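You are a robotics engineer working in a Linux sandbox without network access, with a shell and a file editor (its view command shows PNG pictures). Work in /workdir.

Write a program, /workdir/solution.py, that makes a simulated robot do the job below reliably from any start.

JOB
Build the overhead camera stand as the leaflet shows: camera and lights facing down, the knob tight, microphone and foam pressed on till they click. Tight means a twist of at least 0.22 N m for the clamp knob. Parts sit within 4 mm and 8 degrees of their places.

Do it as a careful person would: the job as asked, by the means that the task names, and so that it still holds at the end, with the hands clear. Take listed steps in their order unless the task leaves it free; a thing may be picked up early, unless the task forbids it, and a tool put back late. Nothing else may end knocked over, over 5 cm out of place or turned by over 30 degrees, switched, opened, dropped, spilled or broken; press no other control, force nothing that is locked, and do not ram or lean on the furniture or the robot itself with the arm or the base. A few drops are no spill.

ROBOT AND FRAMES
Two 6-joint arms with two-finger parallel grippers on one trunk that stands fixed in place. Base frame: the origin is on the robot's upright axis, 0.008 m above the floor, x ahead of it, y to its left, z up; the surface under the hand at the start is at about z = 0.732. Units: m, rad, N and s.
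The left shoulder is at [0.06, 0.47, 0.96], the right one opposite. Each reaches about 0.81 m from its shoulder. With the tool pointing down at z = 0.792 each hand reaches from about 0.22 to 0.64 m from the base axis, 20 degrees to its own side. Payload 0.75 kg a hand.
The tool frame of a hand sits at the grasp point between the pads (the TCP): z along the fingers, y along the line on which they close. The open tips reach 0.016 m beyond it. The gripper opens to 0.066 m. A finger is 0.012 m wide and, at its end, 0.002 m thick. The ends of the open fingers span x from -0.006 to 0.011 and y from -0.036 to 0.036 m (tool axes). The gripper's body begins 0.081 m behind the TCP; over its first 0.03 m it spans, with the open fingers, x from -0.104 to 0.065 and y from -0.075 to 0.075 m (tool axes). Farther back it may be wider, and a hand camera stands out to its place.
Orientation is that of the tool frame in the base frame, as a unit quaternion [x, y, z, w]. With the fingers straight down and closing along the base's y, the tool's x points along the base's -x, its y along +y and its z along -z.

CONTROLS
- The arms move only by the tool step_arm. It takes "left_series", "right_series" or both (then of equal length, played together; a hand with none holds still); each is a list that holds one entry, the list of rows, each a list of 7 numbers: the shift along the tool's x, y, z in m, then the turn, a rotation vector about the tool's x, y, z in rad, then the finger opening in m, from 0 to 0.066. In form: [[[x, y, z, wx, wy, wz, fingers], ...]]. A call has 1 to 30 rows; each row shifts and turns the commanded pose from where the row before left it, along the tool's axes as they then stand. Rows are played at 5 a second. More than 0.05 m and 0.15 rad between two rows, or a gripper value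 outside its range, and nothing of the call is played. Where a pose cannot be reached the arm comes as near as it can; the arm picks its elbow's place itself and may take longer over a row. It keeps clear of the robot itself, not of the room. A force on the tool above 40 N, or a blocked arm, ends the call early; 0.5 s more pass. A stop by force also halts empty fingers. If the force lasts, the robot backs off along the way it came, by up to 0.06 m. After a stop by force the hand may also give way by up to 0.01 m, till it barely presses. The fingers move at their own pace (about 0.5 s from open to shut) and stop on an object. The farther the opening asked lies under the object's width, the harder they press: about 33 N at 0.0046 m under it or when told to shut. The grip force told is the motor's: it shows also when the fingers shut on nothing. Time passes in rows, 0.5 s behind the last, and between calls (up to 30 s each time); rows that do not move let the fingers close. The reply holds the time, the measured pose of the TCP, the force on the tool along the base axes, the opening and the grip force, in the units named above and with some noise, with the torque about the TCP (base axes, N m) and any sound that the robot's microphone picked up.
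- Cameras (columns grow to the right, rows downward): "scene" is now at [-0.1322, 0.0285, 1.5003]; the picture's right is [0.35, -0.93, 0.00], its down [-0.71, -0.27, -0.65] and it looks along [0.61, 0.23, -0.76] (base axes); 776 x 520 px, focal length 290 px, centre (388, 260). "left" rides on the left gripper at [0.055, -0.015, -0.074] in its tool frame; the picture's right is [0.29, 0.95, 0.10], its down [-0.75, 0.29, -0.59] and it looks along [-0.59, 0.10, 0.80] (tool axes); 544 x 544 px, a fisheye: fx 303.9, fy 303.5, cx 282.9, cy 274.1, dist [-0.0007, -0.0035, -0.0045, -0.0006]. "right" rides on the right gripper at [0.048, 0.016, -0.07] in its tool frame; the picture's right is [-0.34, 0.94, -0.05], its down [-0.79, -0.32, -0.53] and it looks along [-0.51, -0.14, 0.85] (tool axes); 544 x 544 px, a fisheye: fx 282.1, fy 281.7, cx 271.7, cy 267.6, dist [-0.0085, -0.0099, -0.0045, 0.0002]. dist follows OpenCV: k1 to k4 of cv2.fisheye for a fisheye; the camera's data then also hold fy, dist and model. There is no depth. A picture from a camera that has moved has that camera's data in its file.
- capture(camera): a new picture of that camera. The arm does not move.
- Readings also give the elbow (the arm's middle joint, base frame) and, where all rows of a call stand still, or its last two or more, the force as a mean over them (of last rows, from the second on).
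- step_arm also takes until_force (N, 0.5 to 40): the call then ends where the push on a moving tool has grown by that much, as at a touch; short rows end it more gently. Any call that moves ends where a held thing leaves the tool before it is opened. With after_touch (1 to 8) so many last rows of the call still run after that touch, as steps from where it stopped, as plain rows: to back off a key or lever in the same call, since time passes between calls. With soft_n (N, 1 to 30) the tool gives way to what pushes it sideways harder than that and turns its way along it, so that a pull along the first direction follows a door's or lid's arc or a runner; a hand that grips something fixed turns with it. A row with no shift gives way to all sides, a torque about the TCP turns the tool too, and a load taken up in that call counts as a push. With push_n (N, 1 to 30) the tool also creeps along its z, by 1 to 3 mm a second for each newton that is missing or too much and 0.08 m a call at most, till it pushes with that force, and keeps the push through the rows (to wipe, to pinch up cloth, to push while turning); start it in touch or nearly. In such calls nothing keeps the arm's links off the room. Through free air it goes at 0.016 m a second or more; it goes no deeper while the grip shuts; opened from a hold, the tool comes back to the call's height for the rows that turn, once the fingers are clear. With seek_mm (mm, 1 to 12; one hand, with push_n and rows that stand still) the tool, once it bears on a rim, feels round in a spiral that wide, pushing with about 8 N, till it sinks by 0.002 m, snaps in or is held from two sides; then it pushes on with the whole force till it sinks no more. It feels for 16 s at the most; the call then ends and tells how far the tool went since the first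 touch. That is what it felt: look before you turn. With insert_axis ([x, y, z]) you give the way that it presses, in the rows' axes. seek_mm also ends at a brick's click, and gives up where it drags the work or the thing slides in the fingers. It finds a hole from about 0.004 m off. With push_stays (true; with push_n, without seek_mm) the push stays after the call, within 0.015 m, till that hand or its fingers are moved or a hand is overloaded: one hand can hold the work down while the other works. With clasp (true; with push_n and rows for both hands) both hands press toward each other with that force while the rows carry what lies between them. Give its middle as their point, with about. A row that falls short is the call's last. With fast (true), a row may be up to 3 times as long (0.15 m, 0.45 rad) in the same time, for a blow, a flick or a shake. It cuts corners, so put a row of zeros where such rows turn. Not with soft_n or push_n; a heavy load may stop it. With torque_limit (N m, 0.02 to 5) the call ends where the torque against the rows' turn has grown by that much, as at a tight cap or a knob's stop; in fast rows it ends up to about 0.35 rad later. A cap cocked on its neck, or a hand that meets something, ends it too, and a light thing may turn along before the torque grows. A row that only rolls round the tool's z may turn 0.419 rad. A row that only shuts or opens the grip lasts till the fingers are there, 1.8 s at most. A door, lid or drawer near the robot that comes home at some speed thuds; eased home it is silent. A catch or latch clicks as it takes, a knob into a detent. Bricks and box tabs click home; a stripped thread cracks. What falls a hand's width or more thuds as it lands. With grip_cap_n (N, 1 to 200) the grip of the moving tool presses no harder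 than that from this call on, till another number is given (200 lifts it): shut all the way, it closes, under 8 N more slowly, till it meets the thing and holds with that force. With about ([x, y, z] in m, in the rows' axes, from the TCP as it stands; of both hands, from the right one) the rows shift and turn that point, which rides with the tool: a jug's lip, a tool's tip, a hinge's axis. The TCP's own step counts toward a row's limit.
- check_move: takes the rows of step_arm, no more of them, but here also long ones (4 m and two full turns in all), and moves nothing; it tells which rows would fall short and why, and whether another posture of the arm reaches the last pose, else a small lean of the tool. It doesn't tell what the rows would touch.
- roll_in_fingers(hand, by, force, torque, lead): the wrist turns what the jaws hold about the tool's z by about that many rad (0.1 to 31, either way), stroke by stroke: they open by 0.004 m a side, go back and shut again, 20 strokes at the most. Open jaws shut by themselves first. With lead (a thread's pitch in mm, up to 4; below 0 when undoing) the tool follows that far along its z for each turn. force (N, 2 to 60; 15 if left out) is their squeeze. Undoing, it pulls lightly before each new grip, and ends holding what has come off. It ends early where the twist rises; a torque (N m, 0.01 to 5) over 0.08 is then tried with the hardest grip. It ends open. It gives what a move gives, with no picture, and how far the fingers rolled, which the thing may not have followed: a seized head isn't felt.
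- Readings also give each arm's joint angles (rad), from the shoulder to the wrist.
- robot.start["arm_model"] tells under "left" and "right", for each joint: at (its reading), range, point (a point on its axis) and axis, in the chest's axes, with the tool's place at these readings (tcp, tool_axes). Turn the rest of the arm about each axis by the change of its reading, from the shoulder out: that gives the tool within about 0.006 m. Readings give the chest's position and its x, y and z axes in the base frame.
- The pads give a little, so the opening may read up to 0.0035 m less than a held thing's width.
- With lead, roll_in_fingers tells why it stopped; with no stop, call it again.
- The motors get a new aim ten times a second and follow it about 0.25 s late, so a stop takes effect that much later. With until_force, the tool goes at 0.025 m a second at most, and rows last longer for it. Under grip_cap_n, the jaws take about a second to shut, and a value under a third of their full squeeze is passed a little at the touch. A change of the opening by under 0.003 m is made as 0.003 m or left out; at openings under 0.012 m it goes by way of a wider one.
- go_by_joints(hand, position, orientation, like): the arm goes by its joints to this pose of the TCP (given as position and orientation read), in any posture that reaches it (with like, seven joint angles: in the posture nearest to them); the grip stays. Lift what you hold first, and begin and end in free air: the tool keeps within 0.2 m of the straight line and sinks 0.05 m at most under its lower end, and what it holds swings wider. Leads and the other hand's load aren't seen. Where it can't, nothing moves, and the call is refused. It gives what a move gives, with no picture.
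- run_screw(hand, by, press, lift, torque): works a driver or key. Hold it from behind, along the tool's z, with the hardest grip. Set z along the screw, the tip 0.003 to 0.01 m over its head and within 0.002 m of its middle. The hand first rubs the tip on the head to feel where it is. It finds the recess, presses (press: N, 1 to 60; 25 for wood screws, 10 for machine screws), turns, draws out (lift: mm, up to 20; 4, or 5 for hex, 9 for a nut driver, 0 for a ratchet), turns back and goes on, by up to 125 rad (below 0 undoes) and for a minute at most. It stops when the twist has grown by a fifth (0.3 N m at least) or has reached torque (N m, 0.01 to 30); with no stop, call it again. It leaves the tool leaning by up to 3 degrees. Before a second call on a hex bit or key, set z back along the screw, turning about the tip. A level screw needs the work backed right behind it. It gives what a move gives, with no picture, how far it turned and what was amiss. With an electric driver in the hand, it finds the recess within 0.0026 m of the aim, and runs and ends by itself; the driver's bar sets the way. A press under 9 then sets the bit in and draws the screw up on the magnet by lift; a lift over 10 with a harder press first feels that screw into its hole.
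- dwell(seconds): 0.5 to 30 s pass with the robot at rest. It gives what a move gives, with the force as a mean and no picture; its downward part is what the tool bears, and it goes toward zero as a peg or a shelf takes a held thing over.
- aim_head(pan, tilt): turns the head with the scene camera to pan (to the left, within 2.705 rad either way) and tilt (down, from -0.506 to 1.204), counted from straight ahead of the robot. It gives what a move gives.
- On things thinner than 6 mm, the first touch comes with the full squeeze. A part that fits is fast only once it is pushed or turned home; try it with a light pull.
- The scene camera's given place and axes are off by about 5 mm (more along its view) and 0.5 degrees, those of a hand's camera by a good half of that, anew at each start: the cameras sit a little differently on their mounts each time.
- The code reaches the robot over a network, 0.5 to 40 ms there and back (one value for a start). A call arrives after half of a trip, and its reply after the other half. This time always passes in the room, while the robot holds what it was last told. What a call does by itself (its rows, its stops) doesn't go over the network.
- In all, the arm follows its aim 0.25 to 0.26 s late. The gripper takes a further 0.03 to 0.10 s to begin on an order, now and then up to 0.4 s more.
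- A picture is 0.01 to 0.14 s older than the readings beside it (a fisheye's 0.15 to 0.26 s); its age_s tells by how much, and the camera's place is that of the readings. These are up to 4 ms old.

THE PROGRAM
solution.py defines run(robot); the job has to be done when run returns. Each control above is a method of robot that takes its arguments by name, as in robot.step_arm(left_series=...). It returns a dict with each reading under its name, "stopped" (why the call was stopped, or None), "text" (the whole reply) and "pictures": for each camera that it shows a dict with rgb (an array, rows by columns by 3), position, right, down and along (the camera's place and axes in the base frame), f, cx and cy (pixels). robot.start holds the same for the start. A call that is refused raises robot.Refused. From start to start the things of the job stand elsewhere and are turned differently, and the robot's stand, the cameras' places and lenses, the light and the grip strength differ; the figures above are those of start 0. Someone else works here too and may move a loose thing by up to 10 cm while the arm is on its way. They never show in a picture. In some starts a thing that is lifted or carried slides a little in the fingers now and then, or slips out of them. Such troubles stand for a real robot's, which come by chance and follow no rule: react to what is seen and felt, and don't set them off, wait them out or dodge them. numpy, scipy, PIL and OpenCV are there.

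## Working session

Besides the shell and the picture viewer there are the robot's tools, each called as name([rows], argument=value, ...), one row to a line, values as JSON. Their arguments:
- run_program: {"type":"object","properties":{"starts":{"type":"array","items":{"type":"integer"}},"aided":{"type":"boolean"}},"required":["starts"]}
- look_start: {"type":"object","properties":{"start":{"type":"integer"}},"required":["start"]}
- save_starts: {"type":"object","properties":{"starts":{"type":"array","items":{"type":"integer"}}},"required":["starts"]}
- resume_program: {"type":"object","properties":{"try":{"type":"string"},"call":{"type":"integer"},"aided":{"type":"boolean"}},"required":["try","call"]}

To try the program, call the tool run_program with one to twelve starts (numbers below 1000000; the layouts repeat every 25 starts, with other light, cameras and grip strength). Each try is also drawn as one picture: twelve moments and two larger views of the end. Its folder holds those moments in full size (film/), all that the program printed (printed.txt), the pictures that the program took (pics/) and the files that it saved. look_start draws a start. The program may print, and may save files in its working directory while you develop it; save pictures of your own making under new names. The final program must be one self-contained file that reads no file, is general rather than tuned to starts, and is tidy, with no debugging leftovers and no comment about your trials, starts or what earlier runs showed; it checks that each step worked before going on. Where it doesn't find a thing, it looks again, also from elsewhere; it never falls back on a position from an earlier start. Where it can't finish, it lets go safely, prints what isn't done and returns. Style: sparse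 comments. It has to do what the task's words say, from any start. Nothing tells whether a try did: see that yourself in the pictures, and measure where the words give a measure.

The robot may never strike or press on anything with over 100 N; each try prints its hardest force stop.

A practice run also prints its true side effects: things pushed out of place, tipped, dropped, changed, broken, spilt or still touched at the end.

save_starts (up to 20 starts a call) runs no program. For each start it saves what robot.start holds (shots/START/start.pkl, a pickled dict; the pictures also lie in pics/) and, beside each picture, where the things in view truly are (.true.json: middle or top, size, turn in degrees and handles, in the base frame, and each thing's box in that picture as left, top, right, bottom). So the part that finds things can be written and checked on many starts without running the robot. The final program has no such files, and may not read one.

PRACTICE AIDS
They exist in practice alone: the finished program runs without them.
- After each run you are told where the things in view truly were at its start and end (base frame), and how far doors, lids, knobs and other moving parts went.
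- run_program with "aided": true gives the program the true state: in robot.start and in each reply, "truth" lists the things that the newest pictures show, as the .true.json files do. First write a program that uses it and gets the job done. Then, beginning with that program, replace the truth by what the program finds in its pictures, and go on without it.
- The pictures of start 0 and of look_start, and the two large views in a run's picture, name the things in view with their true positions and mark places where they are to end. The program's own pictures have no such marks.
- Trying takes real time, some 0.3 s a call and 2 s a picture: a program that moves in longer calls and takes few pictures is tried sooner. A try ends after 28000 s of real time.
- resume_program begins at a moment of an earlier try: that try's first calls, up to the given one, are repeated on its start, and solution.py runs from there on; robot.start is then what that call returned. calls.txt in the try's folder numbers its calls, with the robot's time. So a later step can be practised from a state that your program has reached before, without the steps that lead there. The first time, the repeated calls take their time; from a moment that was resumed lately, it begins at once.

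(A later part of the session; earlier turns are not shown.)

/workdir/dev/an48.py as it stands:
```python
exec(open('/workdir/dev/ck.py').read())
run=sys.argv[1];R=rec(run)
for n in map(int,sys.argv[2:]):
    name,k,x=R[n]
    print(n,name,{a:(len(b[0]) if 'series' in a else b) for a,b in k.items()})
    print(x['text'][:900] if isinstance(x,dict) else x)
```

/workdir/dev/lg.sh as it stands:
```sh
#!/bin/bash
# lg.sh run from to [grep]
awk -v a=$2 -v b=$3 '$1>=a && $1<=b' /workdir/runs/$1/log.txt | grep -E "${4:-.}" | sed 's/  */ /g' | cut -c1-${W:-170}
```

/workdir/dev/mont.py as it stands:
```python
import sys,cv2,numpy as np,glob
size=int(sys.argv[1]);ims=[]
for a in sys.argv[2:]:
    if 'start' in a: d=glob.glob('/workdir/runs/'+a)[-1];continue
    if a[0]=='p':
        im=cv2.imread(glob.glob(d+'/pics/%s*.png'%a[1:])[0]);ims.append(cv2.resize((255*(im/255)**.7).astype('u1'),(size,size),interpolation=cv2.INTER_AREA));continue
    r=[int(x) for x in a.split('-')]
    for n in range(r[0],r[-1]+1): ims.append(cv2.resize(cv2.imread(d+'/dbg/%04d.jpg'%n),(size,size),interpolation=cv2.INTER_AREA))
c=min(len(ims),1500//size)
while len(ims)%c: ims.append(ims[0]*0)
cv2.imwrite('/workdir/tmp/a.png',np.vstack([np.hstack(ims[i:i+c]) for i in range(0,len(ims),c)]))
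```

```bash
cd /workdir && cat src/i_find.py src/e_arm.py
```

```text
# ---------------------------------------------------------------- finding things

CELL, ABOVE_TABLE = 0.003, 0.018
CHART = np.stack(np.meshgrid(np.arange(0.17, 0.9, CELL), np.arange(-0.72, 0.72, CELL), 0), -1)[:, :, 0]


def chart_of(world, view, floors=()):
    """The view's colours as seen from above, without the known things; the last layer is what isn't bare table."""
    P = apply(inv(view.pose), CHART.reshape(-1, 3) + (world.table_height + ABOVE_TABLE) * Z).reshape(CHART.shape)
    uv = view.project(P)
    seen = view.inside(uv) & (P[..., 2] > 0)
    chart = np.dstack([view.sample(uv, tint.copy(), cv2.INTER_LINEAR) * seen for tint in np.moveaxis(view.tints, 2, 0)[:-1]])
    world.obscure(view, None)
    view.blockers += placed(floors, inv(view.pose))
    covered = np.zeros(seen.shape, np.uint8)
    covered[::2, ::2] = cv2.dilate(chart.max(2), np.ones((3, 3)))[::2, ::2] > 0.15
    covered[covered > 0] = np.concatenate([hidden(view.blockers, np.zeros(3), some, 1.5 * MM)
                                           for some in np.array_split(P[covered > 0], 30)])
    chart *= 1 - cv2.dilate(covered, np.ones((3, 3)))[..., None]
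    return np.dstack([chart, chart.sum(2).clip(0, 1) + 0.6 * ~seen]).astype(np.float32)


def hints(world, chart, thing, most=3):
    """Places where the chart has a patch of the thing's colours and size, the likeliest first."""
    shape, R = thing.shape, thing.rests[0]
    layers = [chart[..., colour].copy() for colour in thing.kind.colours]
    half = int(shape.radius / CELL) + 5
    best = np.zeros(chart.shape[:2], np.float32)
    for S in spins(24 if shape.radius > 0.05 else 3):
        figure = np.zeros((2 * half + 1,) * 2, np.float32)
        for piece in shape.corners:
            outline = ((piece - shape.middle) @ (S[:2, :3] @ R).T / CELL + half).round().astype(np.int32)
            cv2.fillConvexPoly(figure, cv2.convexHull(outline), 1)
        rim = cv2.dilate(figure, np.ones((11, 11))) - cv2.dilate(figure, np.ones((5, 5)))
        shares = np.array([cv2.filter2D(layer, -1, figure / figure.sum()) for layer in layers])
        around = cv2.filter2D(0.7 * sum(layers) + 0.8 * chart[..., -1], -1, rim / rim.sum())
        best = np.maximum(best, np.minimum(shares.sum(0), 0.2 + 4 * shares.min(0)) - around)
    found = []
    while len(found) < most and best.max() > 0.12:
        row, column = divmod(best.argmax(), best.shape[1])
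        found.append((best.max(), CHART[row, column] + (world.table_height + ABOVE_TABLE) * Z))
        cv2.circle(best, (int(column), int(row)), half - 3, 0, -1)
    return found


def lying(thing, point):
    """The ways in which a thing may lie around a point."""
    count = 60 if thing.shape.radius > 0.05 else 24
    for R in thing.rests:
        alike = (thing.kind.sides or count) if abs(R[2, 2]) > 0.999 else 1
        yield from thing.around(point, spins(count)[:count // alike, :3, :3] @ R)


def search(world, view, thing, seeds, reach, doubt=doubt_of(6 * MM, 0.2)):
    """The best match near any of the seed poses, which may be off to the side by reach. The first wins a near tie."""
    world.obscure(view, thing)
    shape, seeds, up = thing.shape, inv(view.pose) @ np.array(list(seeds)), view.pose[2, :3]
    pixel = norm(apply(seeds[0], shape.middle)) / view.focal[0]
    blur = 2 if shape.radius > 45 * pixel and reach > 0.01 and view.lens is not None else 1
    A = adjoint(pose(p=shape.middle))
    large = shape.radius > 0.05 and thing.kind.seat and reach > 0.015
    schedules = ((4, 3, 2), (9, 6, 3, 2), (25, 15, 15, 9, 6, 3, 2))[:3 if large else 2]

    def slide(M):
        match = view.slide(shape, M, int(min(reach / pixel, 100)), blur)
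        before, after = apply(M, shape.middle), apply(match.M, shape.middle)
        if unit(after) @ up < -0.45:
            match.M = moved(match.M, after * (before @ up / (after @ up) - 1))
        return match

    def refine(starts):
        matches = [view.fit(shape, M, M, A @ doubt @ A.T, reaches) for M in starts for reaches in schedules]
        for match in matches:
            match.score *= min(1, 1.8 * match.count / (1 + len(shape.seen_from(inv(match.M)[:3, 3]))))
        return max(matches, key=lambda match: match.merit * (1.06 if match in matches[:2] else 1))

    slid = sorted(map(slide, seeds), key=lambda match: -match.score)
    by_face = {tuple((up @ match.M[:3, :3]).round()): match for match in slid[::-1] if match.score > 0.5 * slid[0].score}
    best = refine([seeds[0]] + [match.M for match in dict.fromkeys([*slid[:5], *by_face.values()])])
    if 0.25 < best.score < 0.7 and doubt[3, 3] > 0.01:
        middle = apply(best.M, shape.middle)
        nearer = [moved(best.M, -share * middle) for share in (0.05, 0.1, 0.15, 0.2) if large]
        best = refine([best.M] + [turned(best.M, rot(0.4 * axis), middle) for axis in spins(6)[:, :3, 0]] + nearer)
    return refine([best.M, thing.lookalike(best.M)]) if large else best


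LEVEL = doubt_of([0.015, 0.015, 0.02], [0.002, 0.002, 0.1])
FLAT = doubt_of([2 * MM, 2 * MM, 0.2 * MM], [3e-4, 3e-4, 0.005])
PLAIN_FIRST = ("yoke", "boom", "battery", "weight", "foam", "camera", "post", "first light", "second light",
               "microphone", "spacer", "knob", "washer")


class Scout:
    """Moves the cameras about, finds the things and keeps track of them."""

    def __init__(self, robot):
        self.arms = [Arm(robot, "left", 1), Arm(robot, "right", -1)]
        self.things = {name: Thing(name, kind) for name, kind in KIT.items()}
        self.board, self.leaflet, self.base = (self.things[name] for name in ("board", "leaflet", "base"))
        self.parts = [self.things[name] for name in PLAIN_FIRST]
        self.world = World(robot, self.arms, list(self.things.values()))
        self.board_places = self.board_votes = None

    def other(self, arm):
        return self.arms[arm is self.arms[0]]

    def stand(self):
        return [thing for thing in self.world.things if thing.known and thing.rides_on(self.base)]

    def carrier(self, thing):
        return self.things[thing.kind.seat[0]]

    def seat(self, thing):
        return self.carrier(thing).pose @ pose(p=np.array(thing.kind.seat[1:]) * self.world.scale * MM)

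    def go(self, arm, q, spread=True):
        route = Route(Space(self.world, arm), q)
        arm.travel(route.stops()[1:], 0.3 if route.cramped else 0.8 if arm.held else 1)
        if spread and not arm.held and arm.opening < WIDEST and route.space.around_hand(arm.pose, WIDEST) > 4 * MM:
            arm.set_fingers(WIDEST)

    def park(self, *arms):
        for arm in arms:
            if abs(arm.q - arm.home).max() > 0.1:
                self.go(arm, arm.home)

    def position(self, arm, point, distance, **how):
        """Brings a hand's camera to where it sees a point."""
        q = next(Space(self.world, arm).lookouts(point, distance, **how), None)
        if q is None:
            raise Trouble(f"the {arm.name} hand can't look there")
        self.go(arm, q)

    def look(self, point, distance, arms=None, **how):
        """A picture of a point by the nearest hand that can see it."""
        for arm in arms or sorted(self.arms, key=lambda arm: (bool(arm.held), -arm.side * point[1])):
            with contextlib.suppress(Trouble):
                if not self.other(arm).held:
                    self.park(self.other(arm))
                self.position(arm, point, distance, **how)
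                return self.world.capture(arm)
        raise Trouble("no hand can look there")

    def track(self, view, thing, seeds=()):
        """Refines a thing's pose, or finds it near one of the seed poses. Returns None if too little of it shows."""
        if thing.squashed:
            return None
        match = self.world.match(view, thing)
        good = match.count >= 10 and match.score > 0.42 and match.surprise < 60
        log_match(self.world, view, thing, match, "track", good)
        if len(seeds) and not (good and match.score > 0.64):
            rival = search(self.world, view, thing, [*seeds] + [thing.lookalike(thing.pose)] * (thing.kind.sides == 2), 0.015)
            margin = 1.17 + 0.6 * norm(np.cross(rival.M[:3, 2], match.M[:3, 2]))
            better = rival.merit > margin * match.merit and rival.score * rival.count > match.score * match.count
            log_match(self.world, view, thing, rival, "rival", rival.score > 0.52 and (better or not good))
            if rival.score > 0.52 and (better or not good):
                self.adopt(view, thing, rival, thing.parent)
                return True
        if good:
            self.world.absorb(view, thing, match)
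        return bool(good) if good or match.count > 0.6 * len(thing.shape.seen_from(inv(match.M)[:3, 3])) else None

    def adopt(self, view, thing, match, parent=None, doubt=doubt_of(0.01, 0.2)):
        match.M[:3, 3] *= self.world.scale / self.world.drawn_scale
        self.world.put(thing, view.pose @ match.M, doubt, parent)
        self.world.absorb(view, thing, match)

    def supported(self, thing, T):
        """Whether a part in this pose would lie on the table or on the stand, rather than in the air or inside it."""
        points = apply(T, thing.shape.edges[:, :3])
        foot = points[:, 2].min() - self.world.table_height
        depths = depth_in([s for each in self.stand() if each is not thing for s in each.solids], points)
        return -0.012 < foot < 0.04 or depths.max() > -5 * MM and (depths > 2 * MM).mean() < 0.1

    def recognise(self, view, thing, point, reach, seeds=(), least=0.55):
        """Tries to find the thing lying near a point."""
        world, doubt = self.world, LEVEL if thing is self.base else doubt_of(6 * MM, 0.2)
        match = search(world, view, thing, [*seeds, *lying(thing, point)], reach, doubt)
        T = view.pose @ match.M
        rivals = [other for other in self.parts if other.known and other is not thing
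                  and norm(other.middle - apply(T, thing.shape.middle)) < 0.016]
        good = match.score > least and (thing is self.base or self.supported(thing, T) and all(
            other.parent is None and other.kind.draw is not thing.kind.draw and other.score < match.score for other in rivals))
        log_match(self.world, view, thing, match, "recognise foot %.0f" % ((apply(T, thing.shape.points)[:, 2].min() - world.table_height) / MM), good)
        if good:
            thing.score = match.score
            self.adopt(view, thing, match, doubt=doubt)
            for other in rivals if thing is not self.base else ():
                world.forget(other)
        return good

    def spot_base(self, view, least=0.55):
        """Tries to find the base anywhere in a view."""
        return any(self.recognise(view, self.base, point + 0.025 * Z, 0.03, least=least)
                   for _, point in hints(self.world, chart_of(self.world, view), self.base, 5))

    def disputed(self, view, thing):
        """Whether a fresh search in this view has the thing lying another way."""
        rival = search(self.world, view, thing, [thing.pose, *lying(thing, thing.middle)], 0.016)
        log_match(self.world, view, thing, rival, "dispute %.2f" % norm(gap(thing.pose, thing.nearest(view.pose @ rival.M))[3:]), True)
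        return rival.score > 0.47 and norm(gap(thing.pose, thing.nearest(view.pose @ rival.M))[3:]) > 0.4

    def scan(self, view, leave_out=None):
        """Takes in what a view shows, and returns leads to the missing things: strength, place and thing."""
        world, eye, leads = self.world, view.pose[:3, 3], []
        if view.camera in self.arms:
            self.survey(view)
            for thing in [self.base, *self.parts]:
                loose = thing.known and thing.parent is None and thing is not leave_out
                if loose and norm(thing.middle - eye) < 0.27 + 1.5 * thing.shape.radius:
                    world.loosen(thing, doubt_of([0.5 * MM, 0.5 * MM, 0.1 * MM], [3e-4, 3e-4, 0.003]))
                    lost = self.track(view, thing) is False
                    if lost and thing is self.base:
                        self.spot_base(view)
                    elif lost:
                        world.forget(thing)
        missing = [thing for thing in self.parts if thing.local is None]
        chart = chart_of(world, view, self.base.solids) if missing else None
        for thing in missing:
            for strength, point in hints(world, chart, thing):
                strength *= self.credit(eye, point)
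                if strength > 0.3 and not thing.known and norm(point - eye) < 0.3 + 2 * thing.shape.radius:
                    self.recognise(view, thing, point, 0.02, least=0.5 if thing.shape.radius > 0.05 else 0.55)
                leads.append((strength, point, thing))
        return leads

    def credit(self, eye, point):
        """How likely a patch of colour is a missing part rather than the leaflet or the room."""
        on_leaflet = hidden(self.leaflet.solids, eye, point[None], 0.025)[0]
        return (0.4 if on_leaflet else 1) * (0.4 if depth_in(self.board.solids, point[None])[0] < -0.09 else 1)

    def find(self, wanted):
        """Follows up the head's and the hands' leads, and combs the table, till the wanted things are known."""
        if all(thing.known for thing in wanted):
            return True
        self.park(*self.arms)
        leads = self.scan(self.world.capture(self.world.head))
        for thing in wanted:
            leads += [(0.7, point, thing) for point in thing.trail[-2:]]
            if thing.tried and self.carrier(thing) in self.stand():
                leads.append((0.38, apply(self.seat(thing), thing.shape.middle + 0.015 * Z), thing))
        for strength, floor, xs, ys in ((0.42, self.board, (-0.27, 0, 0.27), (0.02,)),
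                                        (0.34, self.base, (-0.05, 0.05), (-0.11, -0.04)),
                                        (0.3, self.board, (-0.4, -0.14, 0.14, 0.4), (-0.13, 0.16))):
            leads += [(strength, apply(floor.pose, (x, y, 0.02 if floor is self.base else 0.01)), None) for x in xs for y in ys]
        visited = [self.base.middle + Z]
        while len(visited) < 36 and (missing := [thing for thing in wanted if not thing.known]):
            leads = [(strength, point, thing) for strength, point, thing in leads if thing in [None, *missing]
                     and strength > 0.1 and norm(point - visited, axis=1).min() > 0.04]
            if not leads:
                break
            points = np.array([lead[1] for lead in leads])
            taken = [s for thing in self.parts if thing.known for s in thing.solids] + self.world.room
            worth = np.where(depth_in(taken, points - 4 * MM * Z) > -6 * MM, 0.2, 1) * [lead[0] for lead in leads]
            visited.append(points[np.argmax(worth - 0.3 * norm((points - visited[-1])[:, :2], axis=1))])
            log("lead", visited[-1], [(round(float(l[0]), 2), l[2] and l[2].name) for l in leads if (l[1] == visited[-1]).all()])
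            try:
                view = self.look(visited[-1], 0.23, elevation=65 * DEG)
< truncated lines 261-294 >
...      for arm in self.arms:
            world.table_height = base.pose[2, 3] - 8 * MM
            self.calibrate(arm)
        self.track(view, base)
        view.balance(view.spots(base.shape, inv(view.pose) @ base.pose)[0])
        self.furnish(view)
        self.find_wall(view)
        log("prepared: scale", world.scale, "table", world.table_height, [a.offsets * 1000 for a in self.arms], [a.white for a in self.arms])
        self.park(*self.arms)

    def furnish(self, view):
        """Finds the leaflet and the board in the head's picture."""
        world, eye, (x, y, _) = self.world, view.pose[:3, 3], self.base.middle
        world.table_height = z = self.base.pose[2, 3] - 8 * MM * world.scale
        seeds = [moved(turn(2, yaw * DEG), [0.7, 0, z + up]) for yaw in range(-114, -65, 8) for up in (-0.03, 0, 0.03)]
        T = view.pose @ search(world, view, self.leaflet, seeds, 0.3, doubt_of(0.04, [0.003, 0.003, 0.1])).M
        self.leaflet.size = np.clip((z - eye[2]) / (T[2, 3] - eye[2]), 0.85, 1.15)
        world.redraw()
        world.put(self.leaflet, moved(T, (self.leaflet.size - 1) * (T[:3, 3] - eye)), LEVEL)
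        seeds = [moved(turn(2, yaw * DEG), [x + 0.05, y, self.base.pose[2, 3]]) for yaw in np.arange(-108, -71, 1.5)]
        self.board.local = view.pose @ search(world, view, self.board, seeds, 0.13, 16 * FLAT).M
        grid = np.array(np.meshgrid(np.arange(-18, 19, 3), np.arange(-75, 76, 3), np.linspace(-2, 2, 7))).reshape(3, -1).T
        self.board_places = self.board.pose @ moved(turn(2, grid[:, 2] * DEG), grid * [MM, MM, 0])
        self.board_votes = 30.0 * (abs(grid[:, 1]) < 10) - norm(grid, axis=1) / 10
        log_view(view, [self.board, self.leaflet, self.base], "furnish")

    def find_wall(self, view):
        """Takes the line where the wood ends, left of the board, for the foot of the wall with the window sill."""
        xs = np.arange(-0.46, -0.72, -0.004)
        strip = np.stack(np.meshgrid(xs, np.linspace(-0.12, 0.2, 30), -0.008), -1)[:, :, 0]
        rgb = np.log(view.sample(view.project(apply(inv(view.pose) @ self.board.pose, strip))).clip(1))
        warmth = np.median(rgb[..., 0] - rgb[..., 2], 0)
        end = xs[(warmth[:-4] - warmth[4:]).argmax()]
        end = min(end, apply(inv(self.board.pose), (0.35, 0.55, 0.75))[0])
        wall, sill = slab((-2, end), (-2, 2), (-1, 2)), slab((-2, end + 0.045), (-2, -0.08), (0.14, 0.21))
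        self.world.room = [DECK, *placed([wall, sill], self.board.pose)]
        log("wall", end, xs[(warmth[:-4] - warmth[4:]).argmax()], apply(self.board.pose, np.array([end, 0, 0])))

    def survey(self, view):
        """Adds a hand's view to the votes on where the faint board and its ribs lie."""
        world, board = self.world, self.board
        self.board_places[:, 2, 3] = self.base.pose[2, 3]
        self.board_votes += view.sweep(board.shape, self.board_places)
        M = inv(view.pose) @ self.board_places[self.board_votes.argmax()]
        world.obscure(view, board)
        board.local = view.pose @ view.fit(board.shape, M, M, FLAT, (4, 3, 2)).M
        world.table_height = self.base.pose[2, 3] - 8 * MM * world.scale
        log("    board", board.pose[:3, 3], heading(board.pose[:3, 0]) / DEG)


# ---------------------------------------------------------------- arms

AXES = (2, 1, 1, 2, 1, 2)
LINKS = np.array([(0, 0, 0), (0, 0, 0), (0.05955, 0, 0.3), (0, 0, 0.3), (0, 0, 0), (0, 0, 0), (0, 0, 0.1998)])
LOWEST = np.array([-3.04, -1.8, 0.42, -3.04, -1.8, -3.04])
HIGHEST = np.array([3.04, 1.2, 3.0, 3.04, 2.17, 3.04])
DOWN = pose(np.diag([-1.0, 1, -1]))
WIDEST = 0.066
PINCH = np.array([3.5, 0, 12]) * MM
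JERKINESS = np.array([1.0, 1.3, 2.2, 0.9, 1.3, 1.2]) * 1e-3
STIFFNESS = np.array([100, 300, 230, 30, 50, 30])
PLAY = np.array([(0, 6), (0, 0), (9, 7.5), (0, 2.7), (3, 2.3), (0, 4)]) * 1e-3     # each joint's sag and dead band
PLAY_PER_REACH = np.outer(np.arange(6) == 1, [0.045, 0.027])


def chain(root, q):
    """The frames of the six joints and of the tool."""
    frames = [root]
    for j, axis in enumerate(AXES):
        frames.append(frames[-1] @ moved(turn(axis, q[..., j]), LINKS[j]))
    return frames[1:] + [frames[-1] @ pose(p=LINKS[6])]


def twists(frames, point):
    """How each joint shifts a point of the hand and turns it, in the base's axes."""
    return np.array([np.r_[np.cross(F[:3, a], point - F[:3, 3]), F[:3, a]] for F, a in zip(frames, AXES)]).T


def solve_chain(T):
    """Joint angles for tool poses given from the shoulder: [..., wrist bent down or up, joint]."""
    upper, fore, kink = norm(LINKS[2]), norm(LINKS[3]), np.arctan2(LINKS[2, 0], LINKS[2, 2])
    wrist = apply(T, -LINKS[6])
    cosine = ((wrist ** 2).sum(-1) - upper ** 2 - fore ** 2) / (2 * upper * fore)
    bend = np.arccos(np.clip(cosine, -1, 1))
    q0, q2 = heading(wrist), bend + kink
    q1 = (np.arctan2(norm(wrist[..., :2], axis=-1), wrist[..., 2]) - kink
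          - np.arctan2(fore * np.sin(bend), upper + fore * np.cos(bend)))
    M = turn(1, -q1 - q2) @ turn(2, -q0) @ T
    q = np.stack([q0, q1, q2, heading(M[..., 2]), np.arccos(np.clip(M[..., 2, 2], -1, 1)),
                  np.arctan2(M[..., 2, 1], -M[..., 2, 0])], -1)
    return np.stack([q, wrap(q * [1, 1, 1, 1, -1, 1] + [0, 0, 0, np.pi, 0, np.pi])], -2)


def strain(q):
    """How awkward a posture is; infinite where the arm can't work in it."""
    room = np.minimum(q - LOWEST, HIGHEST - q).min(-1)
    cost = (np.maximum(0.9 - q[..., 2], 0) / 0.3) ** 2 + (np.maximum(0.55 - abs(q[..., 4]), 0) / 0.2) ** 2
    cost = cost + (np.maximum(0.2 - room, 0) / 0.12) ** 2 + (q[..., 3] / 2.2) ** 4
    return np.where((room > 0.04) & (abs(q[..., 4]) > 0.18), cost, np.inf)


class Arm:
    def __init__(self, robot, name, side):
        self.robot, self.name, self.side = robot, name, side
        self.shoulder, self.signs = pose(p=[0.06, 0.47 * side, 0.96]), np.array([-side, 1, 1, -side, 1, -side])
        self.home = np.array([-0.1 * side, -0.45, 1.85, 0, 1.5, 0])
        self.held, self.grasp, self.gripped, self.intent, self.white = None, None, 0.0, [], np.ones(3)
        self.read(robot.start)
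        self.command, self.opening = self.q.copy(), WIDEST
        self.mount = inv(self.rated(self.q)) @ camera_pose(robot.start["pictures"][name])
        self.offsets, self.root, self.slack = np.zeros(6), self.shoulder, np.eye(4)
        self.own_play, self.play_doubt = PLAY.copy(), np.tile(np.diag([3e-3, 1.5e-3]) ** 2, (6, 1, 1))

    def read(self, reply):
        """Takes in a reply; the tool's position refines the coarsely rounded joint angles."""
        q = np.delete(reply[self.name + "_joint angles"], 2) * self.signs
        frames = chain(self.shoulder, q)
        J = twists(frames, frames[-1][:3, 3])[:3]
        self.q = q + J.T @ np.linalg.solve(J @ J.T + 0.04 * np.eye(3), reply[self.name + "_position"] - frames[-1][:3, 3])
        self.width, self.force = reply[self.name + "_width"], np.array(reply[self.name + "_wrist_force"])
        self.torque, self.reply = np.array(reply[self.name + "_ft_torque"]), reply
        if self.held and any(sound in str(reply.get("heard")) for sound in ("snap", "click")):
            self.held.clicked = True

    def play(self, q):
        return (self.own_play + PLAY_PER_REACH * norm(chain(np.eye(4), q)[3][:2, 3])).T

    def rated(self, q):
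        return chain(self.shoulder, q)[-1]

    def frames(self, q):
        frames = chain(self.root, q + self.offsets)
        return frames[:-1] + [frames[-1] @ self.slack]

    @property
    def pose(self):
        return self.frames(self.q)[-1]

    @property
    def pinch(self):
        return apply(self.pose, PINCH)

    def eye(self, q):
        return self.frames(q)[-1] @ self.mount

    def postures(self, T):
        return solve_chain(inv(self.root) @ T @ inv(self.slack)) - self.offsets

    def joints(self, T, near):
        both = self.postures(T)
        both = near + wrap(both - near)
        return both[abs(both - near).sum(1).argmin()]

    def line(self, q, T, pitch=0.01):
        """The joint angles along the straight way from posture q to pose T."""
        start = self.frames(q)[-1]
        d = gap(start, T)
        count = int(np.ceil(max(norm(d[:3]) / pitch, norm(d[3:]) / min(0.1, 8 * pitch), 1e-3)))
        path = [q]
        for k in range(count):
            path.append(self.joints(start @ step(d * (k + 1) / count), path[-1]))

    def send(self, commands, opening=None, **options):
        self.opening = self.opening if opening is None else float(np.clip(opening, 0, WIDEST))
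        run_up = np.linspace(self.command, commands[0], 2 + int(abs(commands[0] - self.command).sum() / 0.07))
        commands = np.vstack([run_up[1:-1], commands])
        poses = self.rated(np.vstack([self.command, commands]))
        rows = [gap(A, B).tolist() + [self.opening] for A, B in zip(poses, poses[1:])]
        for first in range(0, len(rows), 30):
            try:
                self.read(self.robot.step_arm(**{self.name + "_series": [rows[first:first + 30]]}, **options))
            except self.robot.Refused as refusal:
                raise Trouble(f"the {self.name} arm's move was refused: {refusal}") from refusal
            self.command = commands[:first + 30][-1].copy()
            remarks = [remark for remark in ("out of reach", "leant on something") if remark in self.reply["text"]]
            if reason := self.reply["stopped"] or ", ".join(remarks):
                self.resync()
                raise Trouble(f"the {self.name} arm stopped: {reason}")

    def resync(self, again=True):
        """Gives the arm a known aim that holds it where it is without straining."""
        self.command = self.q - self.play(self.q)[0]
        T = self.rated(self.command)
        like = np.insert(self.command * self.signs, 2, 0)
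        try:
            self.read(self.robot.go_by_joints(hand=self.name, position=T[:3, 3].tolist(), like=like.tolist(),
                                              orientation=Rotation.from_matrix(T[:3, :3]).as_quat().tolist()))
        except self.robot.Refused:
            self.play_doubt[:, 0, 0] += 0.01 ** 2
        else:
            if again and self.reply["stopped"]:
                self.resync(again=False)

    def set_fingers(self, opening, force=200):
        self.send(np.array([self.command] * 2), opening, grip_cap_n=force)

    def travel(self, stops, speed=1.0):
        """Moves briskly through joint postures."""
        sag, band = self.play(stops[-1])
        stops = np.vstack([self.command, np.array(stops) - sag])
        stops[1:] += np.clip(np.diff(stops, axis=0), -band, band)
        fine = np.vstack([np.linspace(a, b, 40, endpoint=False) for a, b in zip(stops, stops[1:])] + [stops[-1]])
        T = self.rated(fine)
        D = inv(T[:-1]) @ T[1:]
        effort = np.max([norm(D[:, :3, 3], axis=1) / 0.045, norm(rotvec(D[:, :3, :3]), axis=1) / 0.14,
                         abs(np.diff(fine, axis=0)).max(1) / 0.2], 0)
        to_corner = abs(np.cumsum(effort)[:, None] - np.cumsum(effort)[39::40]).min(1)
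        along = np.r_[0, np.cumsum(effort * (1 + 2 * np.exp(-to_corner / 0.6)) / speed + 1e-9)]
        count = int(along[-1] + 3)
        pace = np.minimum(1, np.minimum(np.arange(count) / 2 + 0.5, np.arange(count)[::-1] / 3 + 1 / 6))
        marks = np.cumsum(pace) / pace.sum() * along[-1]
        self.play_doubt[:, 0, 0] = np.maximum(self.play_doubt[:, 0, 0], 2.5e-3 ** 2)
        self.own_play += 0.2 * (PLAY - self.own_play)
        self.send(np.array([np.interp(marks, along, joint) for joint in fine.T]).T)
        self.resync()

    def follow(self, path, free=True, **options):
        """Plays a slow joint path, leading each joint by its friction. In free air the friction is learned."""
        if (path[1:] < LOWEST - 0.01).any() or (path[1:] > HIGHEST + 0.01).any():
            raise Trouble(f"the {self.name} arm can't reach there")
        before, ways = self.q, []
        for k in range(len(path) - 1):
            ahead = path[k + 1:] - path[k]
            first = ahead[(abs(ahead) > 7e-4).argmax(0), range(6)]
            ways.append(np.where(abs(first) > 7e-4, np.sign(first), ways[-1] if ways else 0))
        ways = np.array([0.8 * ways[0]] + ways)
        sag, band = self.play(path[-1])
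        self.send(path - sag + ways * band, **options)
        for j in np.flatnonzero(ways[-1] * free):
            way, stuck = ways[-1, j], abs(self.q[j] - before[j]) < 7e-4
            P, h = self.play_doubt[j], np.array([1, -way])
            P[0, 0] += (1.2e-3 if stuck else 0.7e-3) ** 2
            gain = P @ h / (h @ P @ h + JERKINESS[j] ** 2)
            self.own_play[j] += gain * np.clip(self.q[j] - path[-1, j] - stuck * way * 5e-4, -0.012, 0.012)
            P -= np.outer(gain, h @ P)

    def glide(self, T, speed=0.05, free=True):
        path = self.line(self.q, T, speed / 5)
        self.follow(np.vstack([path[:-1], 0.25 * path[-2] + 0.75 * path[-1], path[-1]]), free)

    def relax(self):
        self.follow(np.array([self.q, self.q]), free=False)

    def push(self, forces):
        """Presses down with each force in turn and yields the reading. Only the shoulder moves, which keeps it straight."""
        start, aim = self.q, self.q.copy()
        for force in forces:
            sag, band = self.play(self.q)
            aim += 0.5 * (start - self.q)
            aim[1] = self.q[1] + band[1]
            lead = -force * twists(self.frames(self.q), self.pinch)[2] / STIFFNESS
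            self.send(np.linspace(self.command, aim - sag + lead, 4)[1:])
            yield self.force[2]

    def error(self, T, point):
        """The shift of a point of the hand and the turn that would bring the tool to T, in the base's axes."""
        now = self.pose
        return np.r_[apply(T, point) - apply(now, point), rotvec(T[:3, :3] @ now[:3, :3].T)]

    def settle(self, T, point, across, up, twist, tries=8):
        """Nudges the fewest and finest joints that bring a point of the hand within the tolerances."""
        weight = 1 / np.array([across, across, up, twist, twist, twist])
        for _ in range(tries):
            error = self.error(T, point) * weight
            if max(norm(error[:2]), abs(error[2]), norm(error[3:])) < 1 or self.force[2] > 9:
                return self.force[2] <= 9
            J = twists(self.frames(self.q), apply(self.pose, point)) * weight[:, None]
            choices = []
            for used in list(itertools.product((0, 1), repeat=6))[1:]:
                A = J * used
                dq = np.linalg.solve(A.T @ A + np.eye(6) / 0.05 ** 2, A.T @ error)
                dq = np.sign(dq) * np.maximum(abs(dq), 1e-3) * used
                choices.append((((error - J @ dq) ** 2).sum() + ((A * JERKINESS) ** 2).sum(), dq))
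            dq = min(choices, key=lambda choice: choice[0])[1]
            self.follow(np.linspace(self.q, self.q + dq, 2 + int(abs(dq).max() / 0.015)))
        return False
```

```bash
cd /workdir && python3 dev/mont.py 520 047_start151 393 415 407 401 && W=220 dev/lg.sh 047_start172 1110 1135 | cut -c1-220 | tail -40; python3 dev/an48.py 047_start172 1124 1125 1126 1127 1128 | cut -c1-600 | grep -v '^left_\|^right_\|^chest\|^head' | head -60
```

```text
1113 l over 9.2 [0.000 0.000 0.000] [-0.2 -0.0 -0.3 2.4 1.5 0.7] F [3.0 -2.8 -1.2] w 36.3 
1114 l h 7.5 [1.1 -1.4 1.0 -1.3 -1.6 1.0] F [0.600 0.100 0.600] w 36.3 
1116 see 701 l second light track ok 0.69 n101 s1 [-0.2 -0.0 -0.3 1.9 -0.5 -0.0]
1116 see 702 l base track ok 0.85 n307 s3 [0.1 0.4 0.5 0.4 -0.2 2.1]
1116 see 703 l post track ok 0.67 n13 s2 [-0.3 0.0 0.3 -0.2 -0.3 -5.1]
1116 see 704 l yoke track ok 0.51 n96 s8 [-0.5 -0.0 0.6 -0.8 -0.6 -1.0]
1116 see 705 l boom track BAD 0.30 n18 s3 [-0.3 -0.2 0.1 0.1 -1.0 -1.0]
1116 entered 1.2 4.9 0.2
1117 see 706 l second light track ok 0.69 n101 s0 [0.0 0.0 0.0 1.9 -0.8 -0.0]
1117 see 707 l base track ok 0.85 n306 s2 [0.1 -0.1 0.2 -0.3 -0.4 0.2]
1117 see 708 l post track ok 0.88 n15 s0 [-0.1 -0.1 0.3 -0.1 -0.2 -1.0]
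1117 see 709 l yoke track ok 0.55 n96 s2 [-0.2 -0.1 0.2 -0.8 -0.8 -1.5]
1117 see 710 l boom track BAD 0.36 n15 s2 [-0.2 -0.2 0.1 0.2 -0.6 -1.1]
1117 see 711 l camera track BAD 0.13 n7 s0 [-0.1 -0.1 0.1 0.4 0.1 10.9]
1117 entered 1.1 4.9 0.3
1122 see 712 l base track ok 0.82 n272 s1 [-0.4 -0.6 0.1 -0.8 0.3 0.1]
1122 see 713 l post track ok 0.71 n19 s0 [-0.0 -0.1 0.3 0.0 0.2 2.9]
1122 see 714 l yoke track ok 0.73 n137 s1 [-0.0 -0.3 -0.1 2.1 -2.3 -3.2]
1122 see 715 l spacer track ok 0.75 n28 s0 [-0.2 -0.1 0.1 -1.5 -2.9 -12.3]
1122 see 716 l boom track ok 0.80 n71 s1 [-0.3 0.1 -0.1 -0.3 -0.3 -3.5]
1122 see 717 l camera track ok 0.49 n46 s1 [-0.4 -0.0 0.2 -0.5 -5.8 -6.3]
1122 see 718 l second light track ok 0.69 n84 s1 [-0.5 0.2 -0.7 -7.0 7.1 -0.1]
1123 see 719 r base track ok 0.67 n816 s4 [-0.4 -0.0 0.7 0.2 -1.2 -0.2]
1123 see 720 r post track ok 0.49 n27 s0 [-0.3 -0.2 0.3 -0.3 -0.3 0.9]
1123 see 721 r yoke track ok 0.61 n226 s1 [-0.1 -0.0 0.2 0.5 -2.4 -1.1]
1123 see 722 r spacer track ok 0.85 n44 s0 [-0.1 -0.2 0.2 0.4 2.6 -1.2]
1123 see 723 r boom track ok 0.52 n270 s1 [-0.5 -0.5 0.1 -0.2 -2.0 0.4]
1123 see 724 r washer track ok 0.59 n25 s0 [-0.2 -0.2 0.2 -5.9 -0.6 0.1]
1123 see 725 r knob track ok 0.76 n57 s1 [0.1 -0.3 -0.3 4.7 0.9 11.9]
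1123 see 726 r battery track ok 0.78 n140 s1 [-0.2 -0.5 0.2 0.0 -6.4 -7.9]
1123 see 727 r first light track BAD 0.98 n9 s0 [-0.3 -0.2 0.1 -0.1 -0.1 -0.1]
1123 see 728 r weight track ok 0.90 n19 s1 [0.4 -0.4 -0.0 1.0 1.1 -3.2]
1123 see 729 r camera track BAD 0.24 n89 s2 [0.1 0.0 0.4 -4.2 -2.2 4.5]
1123 see 730 r second light track ok 0.63 n108 s2 [0.5 0.4 0.9 11.9 -8.9 -0.8]
1123 see 731 r second light rival BAD 0.67 n108 s0 [1.3 1.8 0.4 18.9 -14.5 0.1]
1123 misfit second light 0.5 0.1 0.2
1123 misfit second light 0.5 0.1 0.2
1131 ===== END t 1827 cpu 225
1124 step_arm {'left_series': 30}
time_s: 1816.4
left joints allow a turn about the tool's z of: [2.967, -2.967]
1125 step_arm {'left_series': 1}
time_s: 1817.1
left joints allow a turn about the tool's z of: [2.967, -2.967]
1126 go_by_joints {'hand': 'left', 'position': [0.3236412053725885, 0.44194050341474395, 1.1184723745911043], 'like': [0.10251779609220242, -0.46507733197361284, 0.0, 1.8461199333593314, 0.004674913148291357, 1.4981066616284142, 0.0014150220411444662], 'orientation': [0.05023186959601108, 0.990126699331304, -0.0091267902009877, 0.13054723378461056]}
time_s: 1817.9
1127 step_arm {'left_series': 2, 'grip_cap_n': 200}
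time_s: 1819.0
left joints allow a turn about the tool's z of: [2.967, -2.967]
1128 step_arm {'right_series': 24}
time_s: 1821.6
right hand out of reach, approached as far as the arm can: row 10 (row 10: the arm can't take that pose from this posture; short by 0.03 m and 0.14 rad)
right joints allow a turn about the tool's z of: [2.094, -6.283]
```

View /workdir/tmp/a.png

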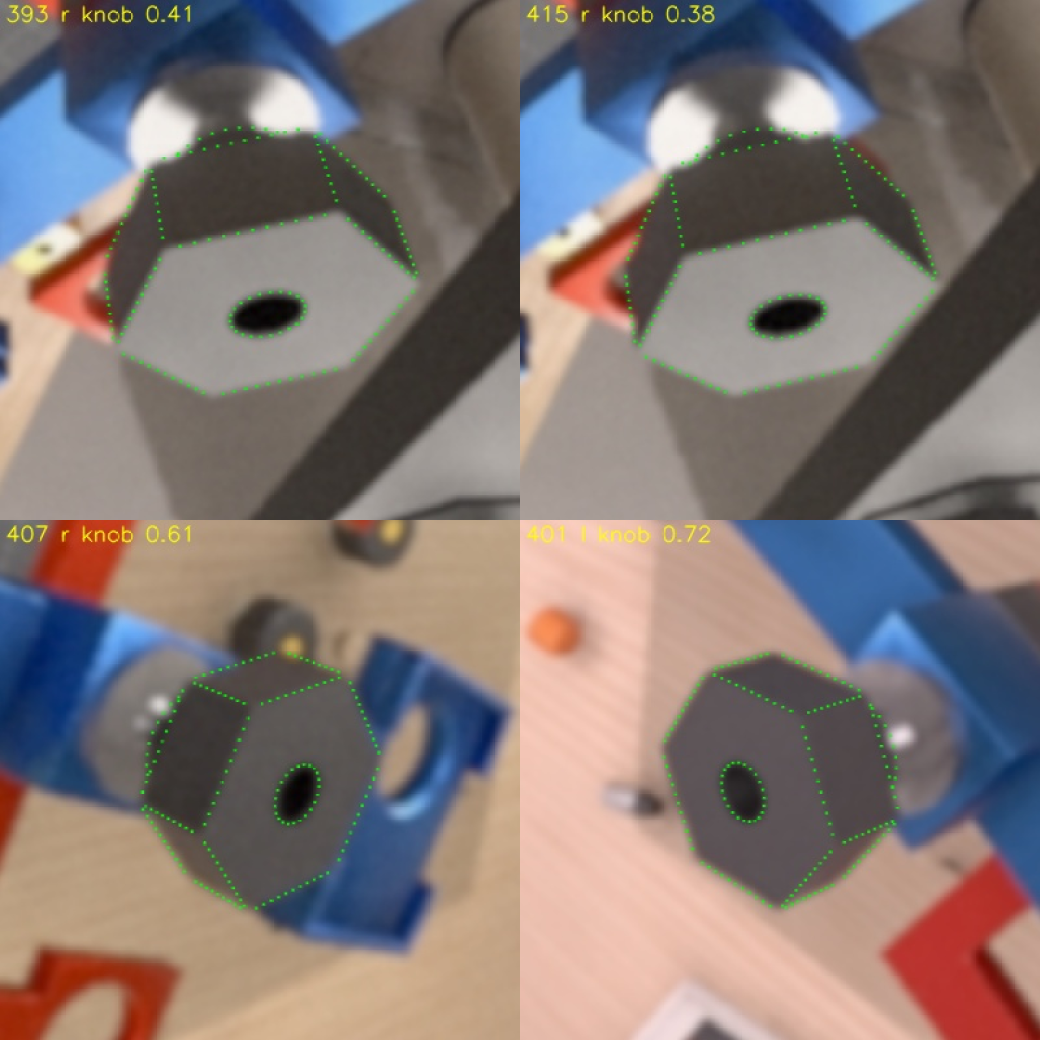

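```bash
cd /workdir && cat src/g_space.py && sed -n 255,300p src/i_find.py
```

```text
# ---------------------------------------------------------------- free space

@functools.lru_cache(64)
def hand_balls(opening):
    """Balls that cover the hand, as rows of centre and radius in the tool's frame."""
    finger = []
    for z in (15.6, 11, 5, -2, -10, -19, -30):
        u = (16 - z) / 46
        finger += [(x, y, z, 0.4 + 1.5 * u) for x in np.linspace(-1.3 - 16 * u, 8.4 + 9 * u, 3)
                   for y in (0.4 + 4 * u, 1.6 + 20 * u)]
    finger += [(x, 14, z, 15) for x in (-12, 2, 17) for z in (-46, -66)]
    balls = [(x, k * (y + opening / MM / 2), z, r) for x, y, z, r in finger for k in (-1, 1)]
    balls += [(x, y, -95, 20) for x in (-10, 10) for y in range(-63, 64, 21)]
    balls += [(x, y, z, r) for x, z, r in ((53, -76, 18), (33, -88, 16), (-87, -113, 27), (-52, -125, 24))
              for y in (-12, 12)]
    balls += [(0, 0, -130, 31), (0, 0, -165, 36), (0, 0, -200, 38)]
    return np.array(balls) * MM


def load_balls(thing, local):
    points = thing.shape.edges[:, :3]
    points = points[np.unique((points / 0.008).round(), axis=0, return_index=True)[1]]
    return np.c_[apply(local, points), np.full(len(points), 2 * MM)]


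LEVERS = np.array([3, 3, 3, 1, 1, 0.7])
LIFTS = np.array([(0, -a, b, 0, (a - b) / 2, 0) for a, b in ((0.12, 0), (0.25, 0), (0.3, 0.3), (0.45, 0.15), (0.75, 0.4))])


class Space:
    """What one arm has to keep clear of just now."""

    def __init__(self, world, arm, leave_out=(), alone=False):
        self.arm, self.floor, self.board = arm, world.table_height, world.board
        self.groups = [(t.middle, t.shape.radius, t.solids) for t in world.things
                       if t.known and not t.rides_on(arm) and t not in leave_out]
        self.groups.append((np.zeros(3), 9, world.room))
        for other in world.arms:
            for q in [other.q, *other.intent] if other is not arm and not alone else ():
                frames = other.frames(q)
                load = placed(other.held.shape.solids, frames[-1] @ other.held.local) if other.held else []
                self.groups.append((frames[3][:3, 3], 0.36, arm_solids(other, q) + load))

    def clearance(self, centres, radii, worth=1):
        points = centres.reshape(-1, 3)
        room = np.minimum(points[:, 2] - self.floor, 0.1)
        for middle, radius, solids in self.groups:
            near = np.flatnonzero(((points - middle) ** 2).sum(1) < (radius + 0.065) ** 2)
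            for some in np.array_split(near, 1 + len(near) // 8000) if len(near) else ():
                room[some] = np.minimum(room[some], -depth_in(solids, points[some]))
        return ((room.reshape(centres.shape[:-1]) - radii) * worth).min(-1)

    def around_hand(self, T, opening):
        """The hand's clearance, that of its bulky parts counting for less."""
        balls = hand_balls(opening)
        return self.clearance(apply(T, balls[:, :3]), balls[:, 3], np.where(balls[:, 3] > 0.01, 0.3, 1))

    def around_forearm(self, q):
        return self.clearance(apply(self.arm.frames(q)[2], np.outer(np.linspace(0.05, 0.27, 6), Z)), 0.038)

    def around_arm(self, q):
        """The clearance of the hand, its load and the forearm in each posture."""
        arm, balls = self.arm, hand_balls(self.arm.width)
        if arm.held:
            balls = np.vstack([balls, load_balls(arm.held, arm.held.local)])
        return np.minimum(self.clearance(apply(arm.frames(q)[-1], balls[:, :3]), balls[:, 3]), self.around_forearm(q))

    def lookouts(self, point, distance, elevation=55 * DEG, bearing=None, across=np.zeros(3)):
        """Postures from which the hand's camera sees a point, the best first; across is a line of sight to avoid."""
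        arm = self.arm
        outward = heading(point - arm.shoulder[:3, 3])
        far, high, side, roll, lean = (a.ravel() for a in np.meshgrid(
            distance * np.array([1, 1.25, 1.6, 2.1]), np.arange(10, 86, 15) * DEG, np.arange(-80, 81, 20) * DEG,
            np.array([0, -50, 50, -100, 100, -150, 150]) * DEG, np.array([12, 24]) * DEG))
        T = turn(2, outward + side) @ turn(1, high - np.pi / 2) @ DOWN
        eyes = point - far[:, None] * T[:, :3, 2]
        T = T @ turn(2, roll) @ turn(1, lean)
        T = moved(T, eyes - apply(T, arm.mount[:3, 3]))
        q = arm.postures(T)
        cost = 4 * np.log(far / distance) + ((high - elevation) / 0.4) ** 2 + 3 * (unit(point - eyes) @ across) ** 2
        cost += (side / 1.5) ** 2 if bearing is None else (wrap(outward + side - bearing) / 0.4) ** 2
        cost = (cost[:, None] + 0.5 * strain(q) + 0.35 * abs(q - arm.q).max(-1)).ravel()
        order = np.argsort(cost)[:np.isfinite(cost).sum()]
        solids = [s for _, _, group in self.groups for s in group if depth_in([s], point[None])[0] < -0.02]
        for some in np.array_split(order, 1 + len(order) // 30) if len(order) else ():
            postures = q.reshape(-1, 6)[some]
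            yield from postures[(self.around_arm(postures) > 0.025) & ~hidden(solids, point, eyes[some // 2], 4 * MM)]


class Route:
    """Joint postures that lead an arm to a goal through free space."""

    def __init__(self, space, goal):
        self.space, self.arm, self.ends = space, space.arm, np.array([space.arm.q, goal])
        self.room_at_ends, self.margin, self.allowance, self.cramped = space.around_arm(self.ends), None, None, False

    def stops(self):
        for self.margin, self.allowance in np.array([(28, 1.5), (11, 3.5), (4.5, 3), (1, 3), (1, 9)]) * MM:
            self.cramped = self.margin < 0.01
            if (way := self.shortest()) is not None:
                return self.eased(way) if self.arm.held else way
        raise Trouble(f"no free way for the {self.arm.name} arm")

    def free(self, q):
        """Which of the postures keep the margin; near the ends less will do."""
        least = np.minimum(0.65 * self.room_at_ends, self.room_at_ends - self.allowance)
        away = np.maximum(norm((q[:, None] - self.ends) * LEVERS, axis=2) - 0.25, 0)
        return self.space.around_arm(q) > np.minimum((least + 1.5 * self.margin * away).min(1), self.margin)

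    def open_between(self, a, b):
        return self.free(np.linspace(a, b, 2 + int(norm((b - a) * LEVERS) / 0.08))).all()

    def waypoints(self):
        arm = self.arm
        for q in self.ends:
            T = arm.frames(q)[-1]
            backed = [arm.joints(moved(T, up * Z - back * T[:3, 2]), q)
                      for back, up in ((0.04, 0), (0.09, 0), (0.15, 0), (0, 0.04), (0, 0.1), (0.05, 0.05),
                                       (0.08, 0.08 * T[2, 2]), (0.16, 0.12 * T[2, 2]))]
            yield from backed + [p + lift for p in (q, backed[1]) for lift in LIFTS]
            for far, up in ((0.04, 0.002), (0.08, 0.01), (0.12, 0.04), (0.12, 0.15)) if self.margin < 0.02 or arm.held else ():
                yield from (arm.joints(moved(T, far * side + up * Z), q) for side in spins(12)[:, :3, 0])
        if self.cramped:
            yield from self.escapes
        for between in np.linspace(*self.ends, 5)[1:-1]:
            yield from [*between + LIFTS, np.r_[arm.home[:3], between[3:]]]

    def escapes(self):
        return [stop for q in self.ends[self.room_at_ends < 0.025] for stop in self.escape(q)]

    def escape(self, q):
        """Postures that wind up and away from a cramped one, grown in random steps."""
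        chance, ways, start = np.random.default_rng(0), q[None, None], self.arm.frames(q)[-1][:3, 3]
        least = min(self.space.around_arm(q) - MM, MM)
        for _ in range(40):
            ways = ways[chance.integers(len(ways), size=400)]
            tips = ways[:, -1] + unit(chance.normal(size=(400, 6))) / LEVERS * np.linspace(0, 0.16, 400)[:, None]
            gone, room = self.arm.frames(tips)[-1][:, :3, 3] - start, self.space.around_arm(tips)
            costs = np.where(room > least, -norm(gone, axis=1) - gone[:, 2] - 3 * room, np.inf)
            ways = np.hstack([ways, tips[:, None]])[list(spread_out(tips * LEVERS, costs, 60, 0.14))]
        return ways[0]

    def shortest(self):
        stops = np.clip(list(self.waypoints()), LOWEST + 0.05, HIGHEST - 0.05)
        stops = np.vstack([self.ends, stops[self.free(stops)]])
        costs = norm((stops[:, None] - stops) * LEVERS, axis=2)
        if self.arm.held:
            costs = np.array([self.risk(np.stack(np.broadcast_arrays(start, stops), 1)) for start in stops])
        queue, reached = [(0, 0, [0])], set()
        while queue:
            _, gone, way = heapq.heappop(queue)
            if way[-1] in reached or len(way) > 1 and not self.open_between(*stops[way[-2:]]):
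                continue
            if way[-1] == 1:
                return stops[way]
            reached.add(way[-1])
            for i, cost in enumerate(gone + 0.3 + costs[way[-1]]):
                heapq.heappush(queue, (cost + costs[i, 1], cost, way + [i]))
        return None

    def risk(self, ways):
        """The ways' lengths, weighted by the harm of a fall: worse from higher up, near the table's edge and far out."""
        held, legs = self.arm.held, np.diff(ways, axis=1)
        T = self.arm.frames(ways[:, :-1] + np.linspace(0.125, 0.875, 4).reshape(4, 1, 1, 1) * legs)[-1]
        point = apply(T, apply(held.local, held.shape.middle))
        _, y, z = np.moveaxis(apply(inv(self.space.board.pose), point), -1, 0)
        leeway = np.maximum([y + 0.2, 0.78 - norm((abs(point) - abs(self.arm.shoulder[:3, 3]))[..., :2], axis=-1)], 0)
        height = np.maximum(z, 0.07)
        harm = height * (6 + 120 * np.exp(-leeway / (0.6 * height)).sum(0))
        return (norm(legs * LEVERS, axis=2) * (1 + harm.mean(0))).sum(1)

    def eased(self, way):
        """Bends the way so that the load travels low and well over the table."""
        chance, self.margin, self.allowance = np.random.default_rng(0), max(self.margin, 0.02), 1.5 * MM
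        counts = 1 + (norm(np.diff(way, axis=0) * LEVERS, axis=1) / 0.9).astype(int)
        way = np.vstack([np.linspace(a, b, n, endpoint=False) for a, b, n in zip(way, way[1:], counts)] + [way[-1]])
        for spread, i in itertools.product(np.geomspace(0.4, 0.1, 8), range(1, len(way) - 1)):
            options = np.tile(way[i - 1:i + 2], (100, 1, 1))
            options[1:, 1] += spread * (chance.normal(size=(99, 6)) / LEVERS * chance.random((99, 1))
                                        + chance.random((99, 2)) @ (way[[i - 1, i + 1]] - way[i]))
            risks = self.risk(options)
            risks[((options[:, 1] < LOWEST + 0.04) | (options[:, 1] > HIGHEST - 0.04)).any(1)] = np.inf
            better = options[np.argsort(risks)[:(risks < risks[0]).sum() + 1]]
            for a, b, c in better[self.free(better[:, 1])][:12:2]:
                if self.open_between(a, b) and self.open_between(b, c):
                    way[i] = b
                    break
        return way
            taken = [s for thing in self.parts if thing.known for s in thing.solids] + self.world.room
            worth = np.where(depth_in(taken, points - 4 * MM * Z) > -6 * MM, 0.2, 1) * [lead[0] for lead in leads]
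            visited.append(points[np.argmax(worth - 0.3 * norm((points - visited[-1])[:, :2], axis=1))])
            log("lead", visited[-1], [(round(float(l[0]), 2), l[2] and l[2].name) for l in leads if (l[1] == visited[-1]).all()])
            try:
                view = self.look(visited[-1], 0.23, elevation=65 * DEG)
            except Trouble:
                continue
            leads += self.scan(view)
            for thing in missing if len(missing) < 3 else ():
                if not thing.known:
                    self.recognise(view, thing, visited[-1], 0.06, least=0.62)
        return all(thing.known for thing in wanted)

    def calibrate(self, arm):
        """Learns the errors of an arm and its camera from the fingers and from three views of the base."""
        world, base = self.world, self.base
        world.sight_fingers(world.capture(arm))
        outward, good = heading(base.middle - arm.shoulder[:3, 3]), 0
        for distance, elevation, side in 2 * ((0.28, 55, 0), (0.2, 40, 0.6), (0.22, 70, -0.8), (0.3, 45, -0.4)):
            view = self.look(base.middle, distance, [arm], elevation=elevation * DEG, bearing=outward + side)
            good += self.track(view, base) or self.recognise(view, base, base.middle, 0.11, [base.pose])
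            if good == 3:
                return view.balance(view.spots(base.shape, inv(view.pose) @ base.pose)[0])
        raise Trouble(f"the {arm.name} camera doesn't show the base")

    def prepare(self):
        world, base = self.world, self.base
        for arm in self.arms:
            arm.resync()
            arm.travel([arm.home])
        for pan, tilt in ((0, 0.9), (0.2, 0.8), (-0.2, 1.0)):
            view = world.aim_head(pan, tilt)
            view.balance(view.project(apply(inv(view.pose), [(0.1, y, 0.74) for y in np.linspace(-0.3, 0.3, 25)])))
            if self.spot_base(view, 0.48):
                break
        else:
            raise Trouble("can't find the base")
        world.put(base, base.pose, LEVEL)
        for arm in self.arms:
            world.table_height = base.pose[2, 3] - 8 * MM
            self.calibrate(arm)
        self.track(view, base)
        view.balance(view.spots(base.shape, inv(view.pose) @ base.pose)[0])
        self.furnish(view)
        self.find_wall(view)
```

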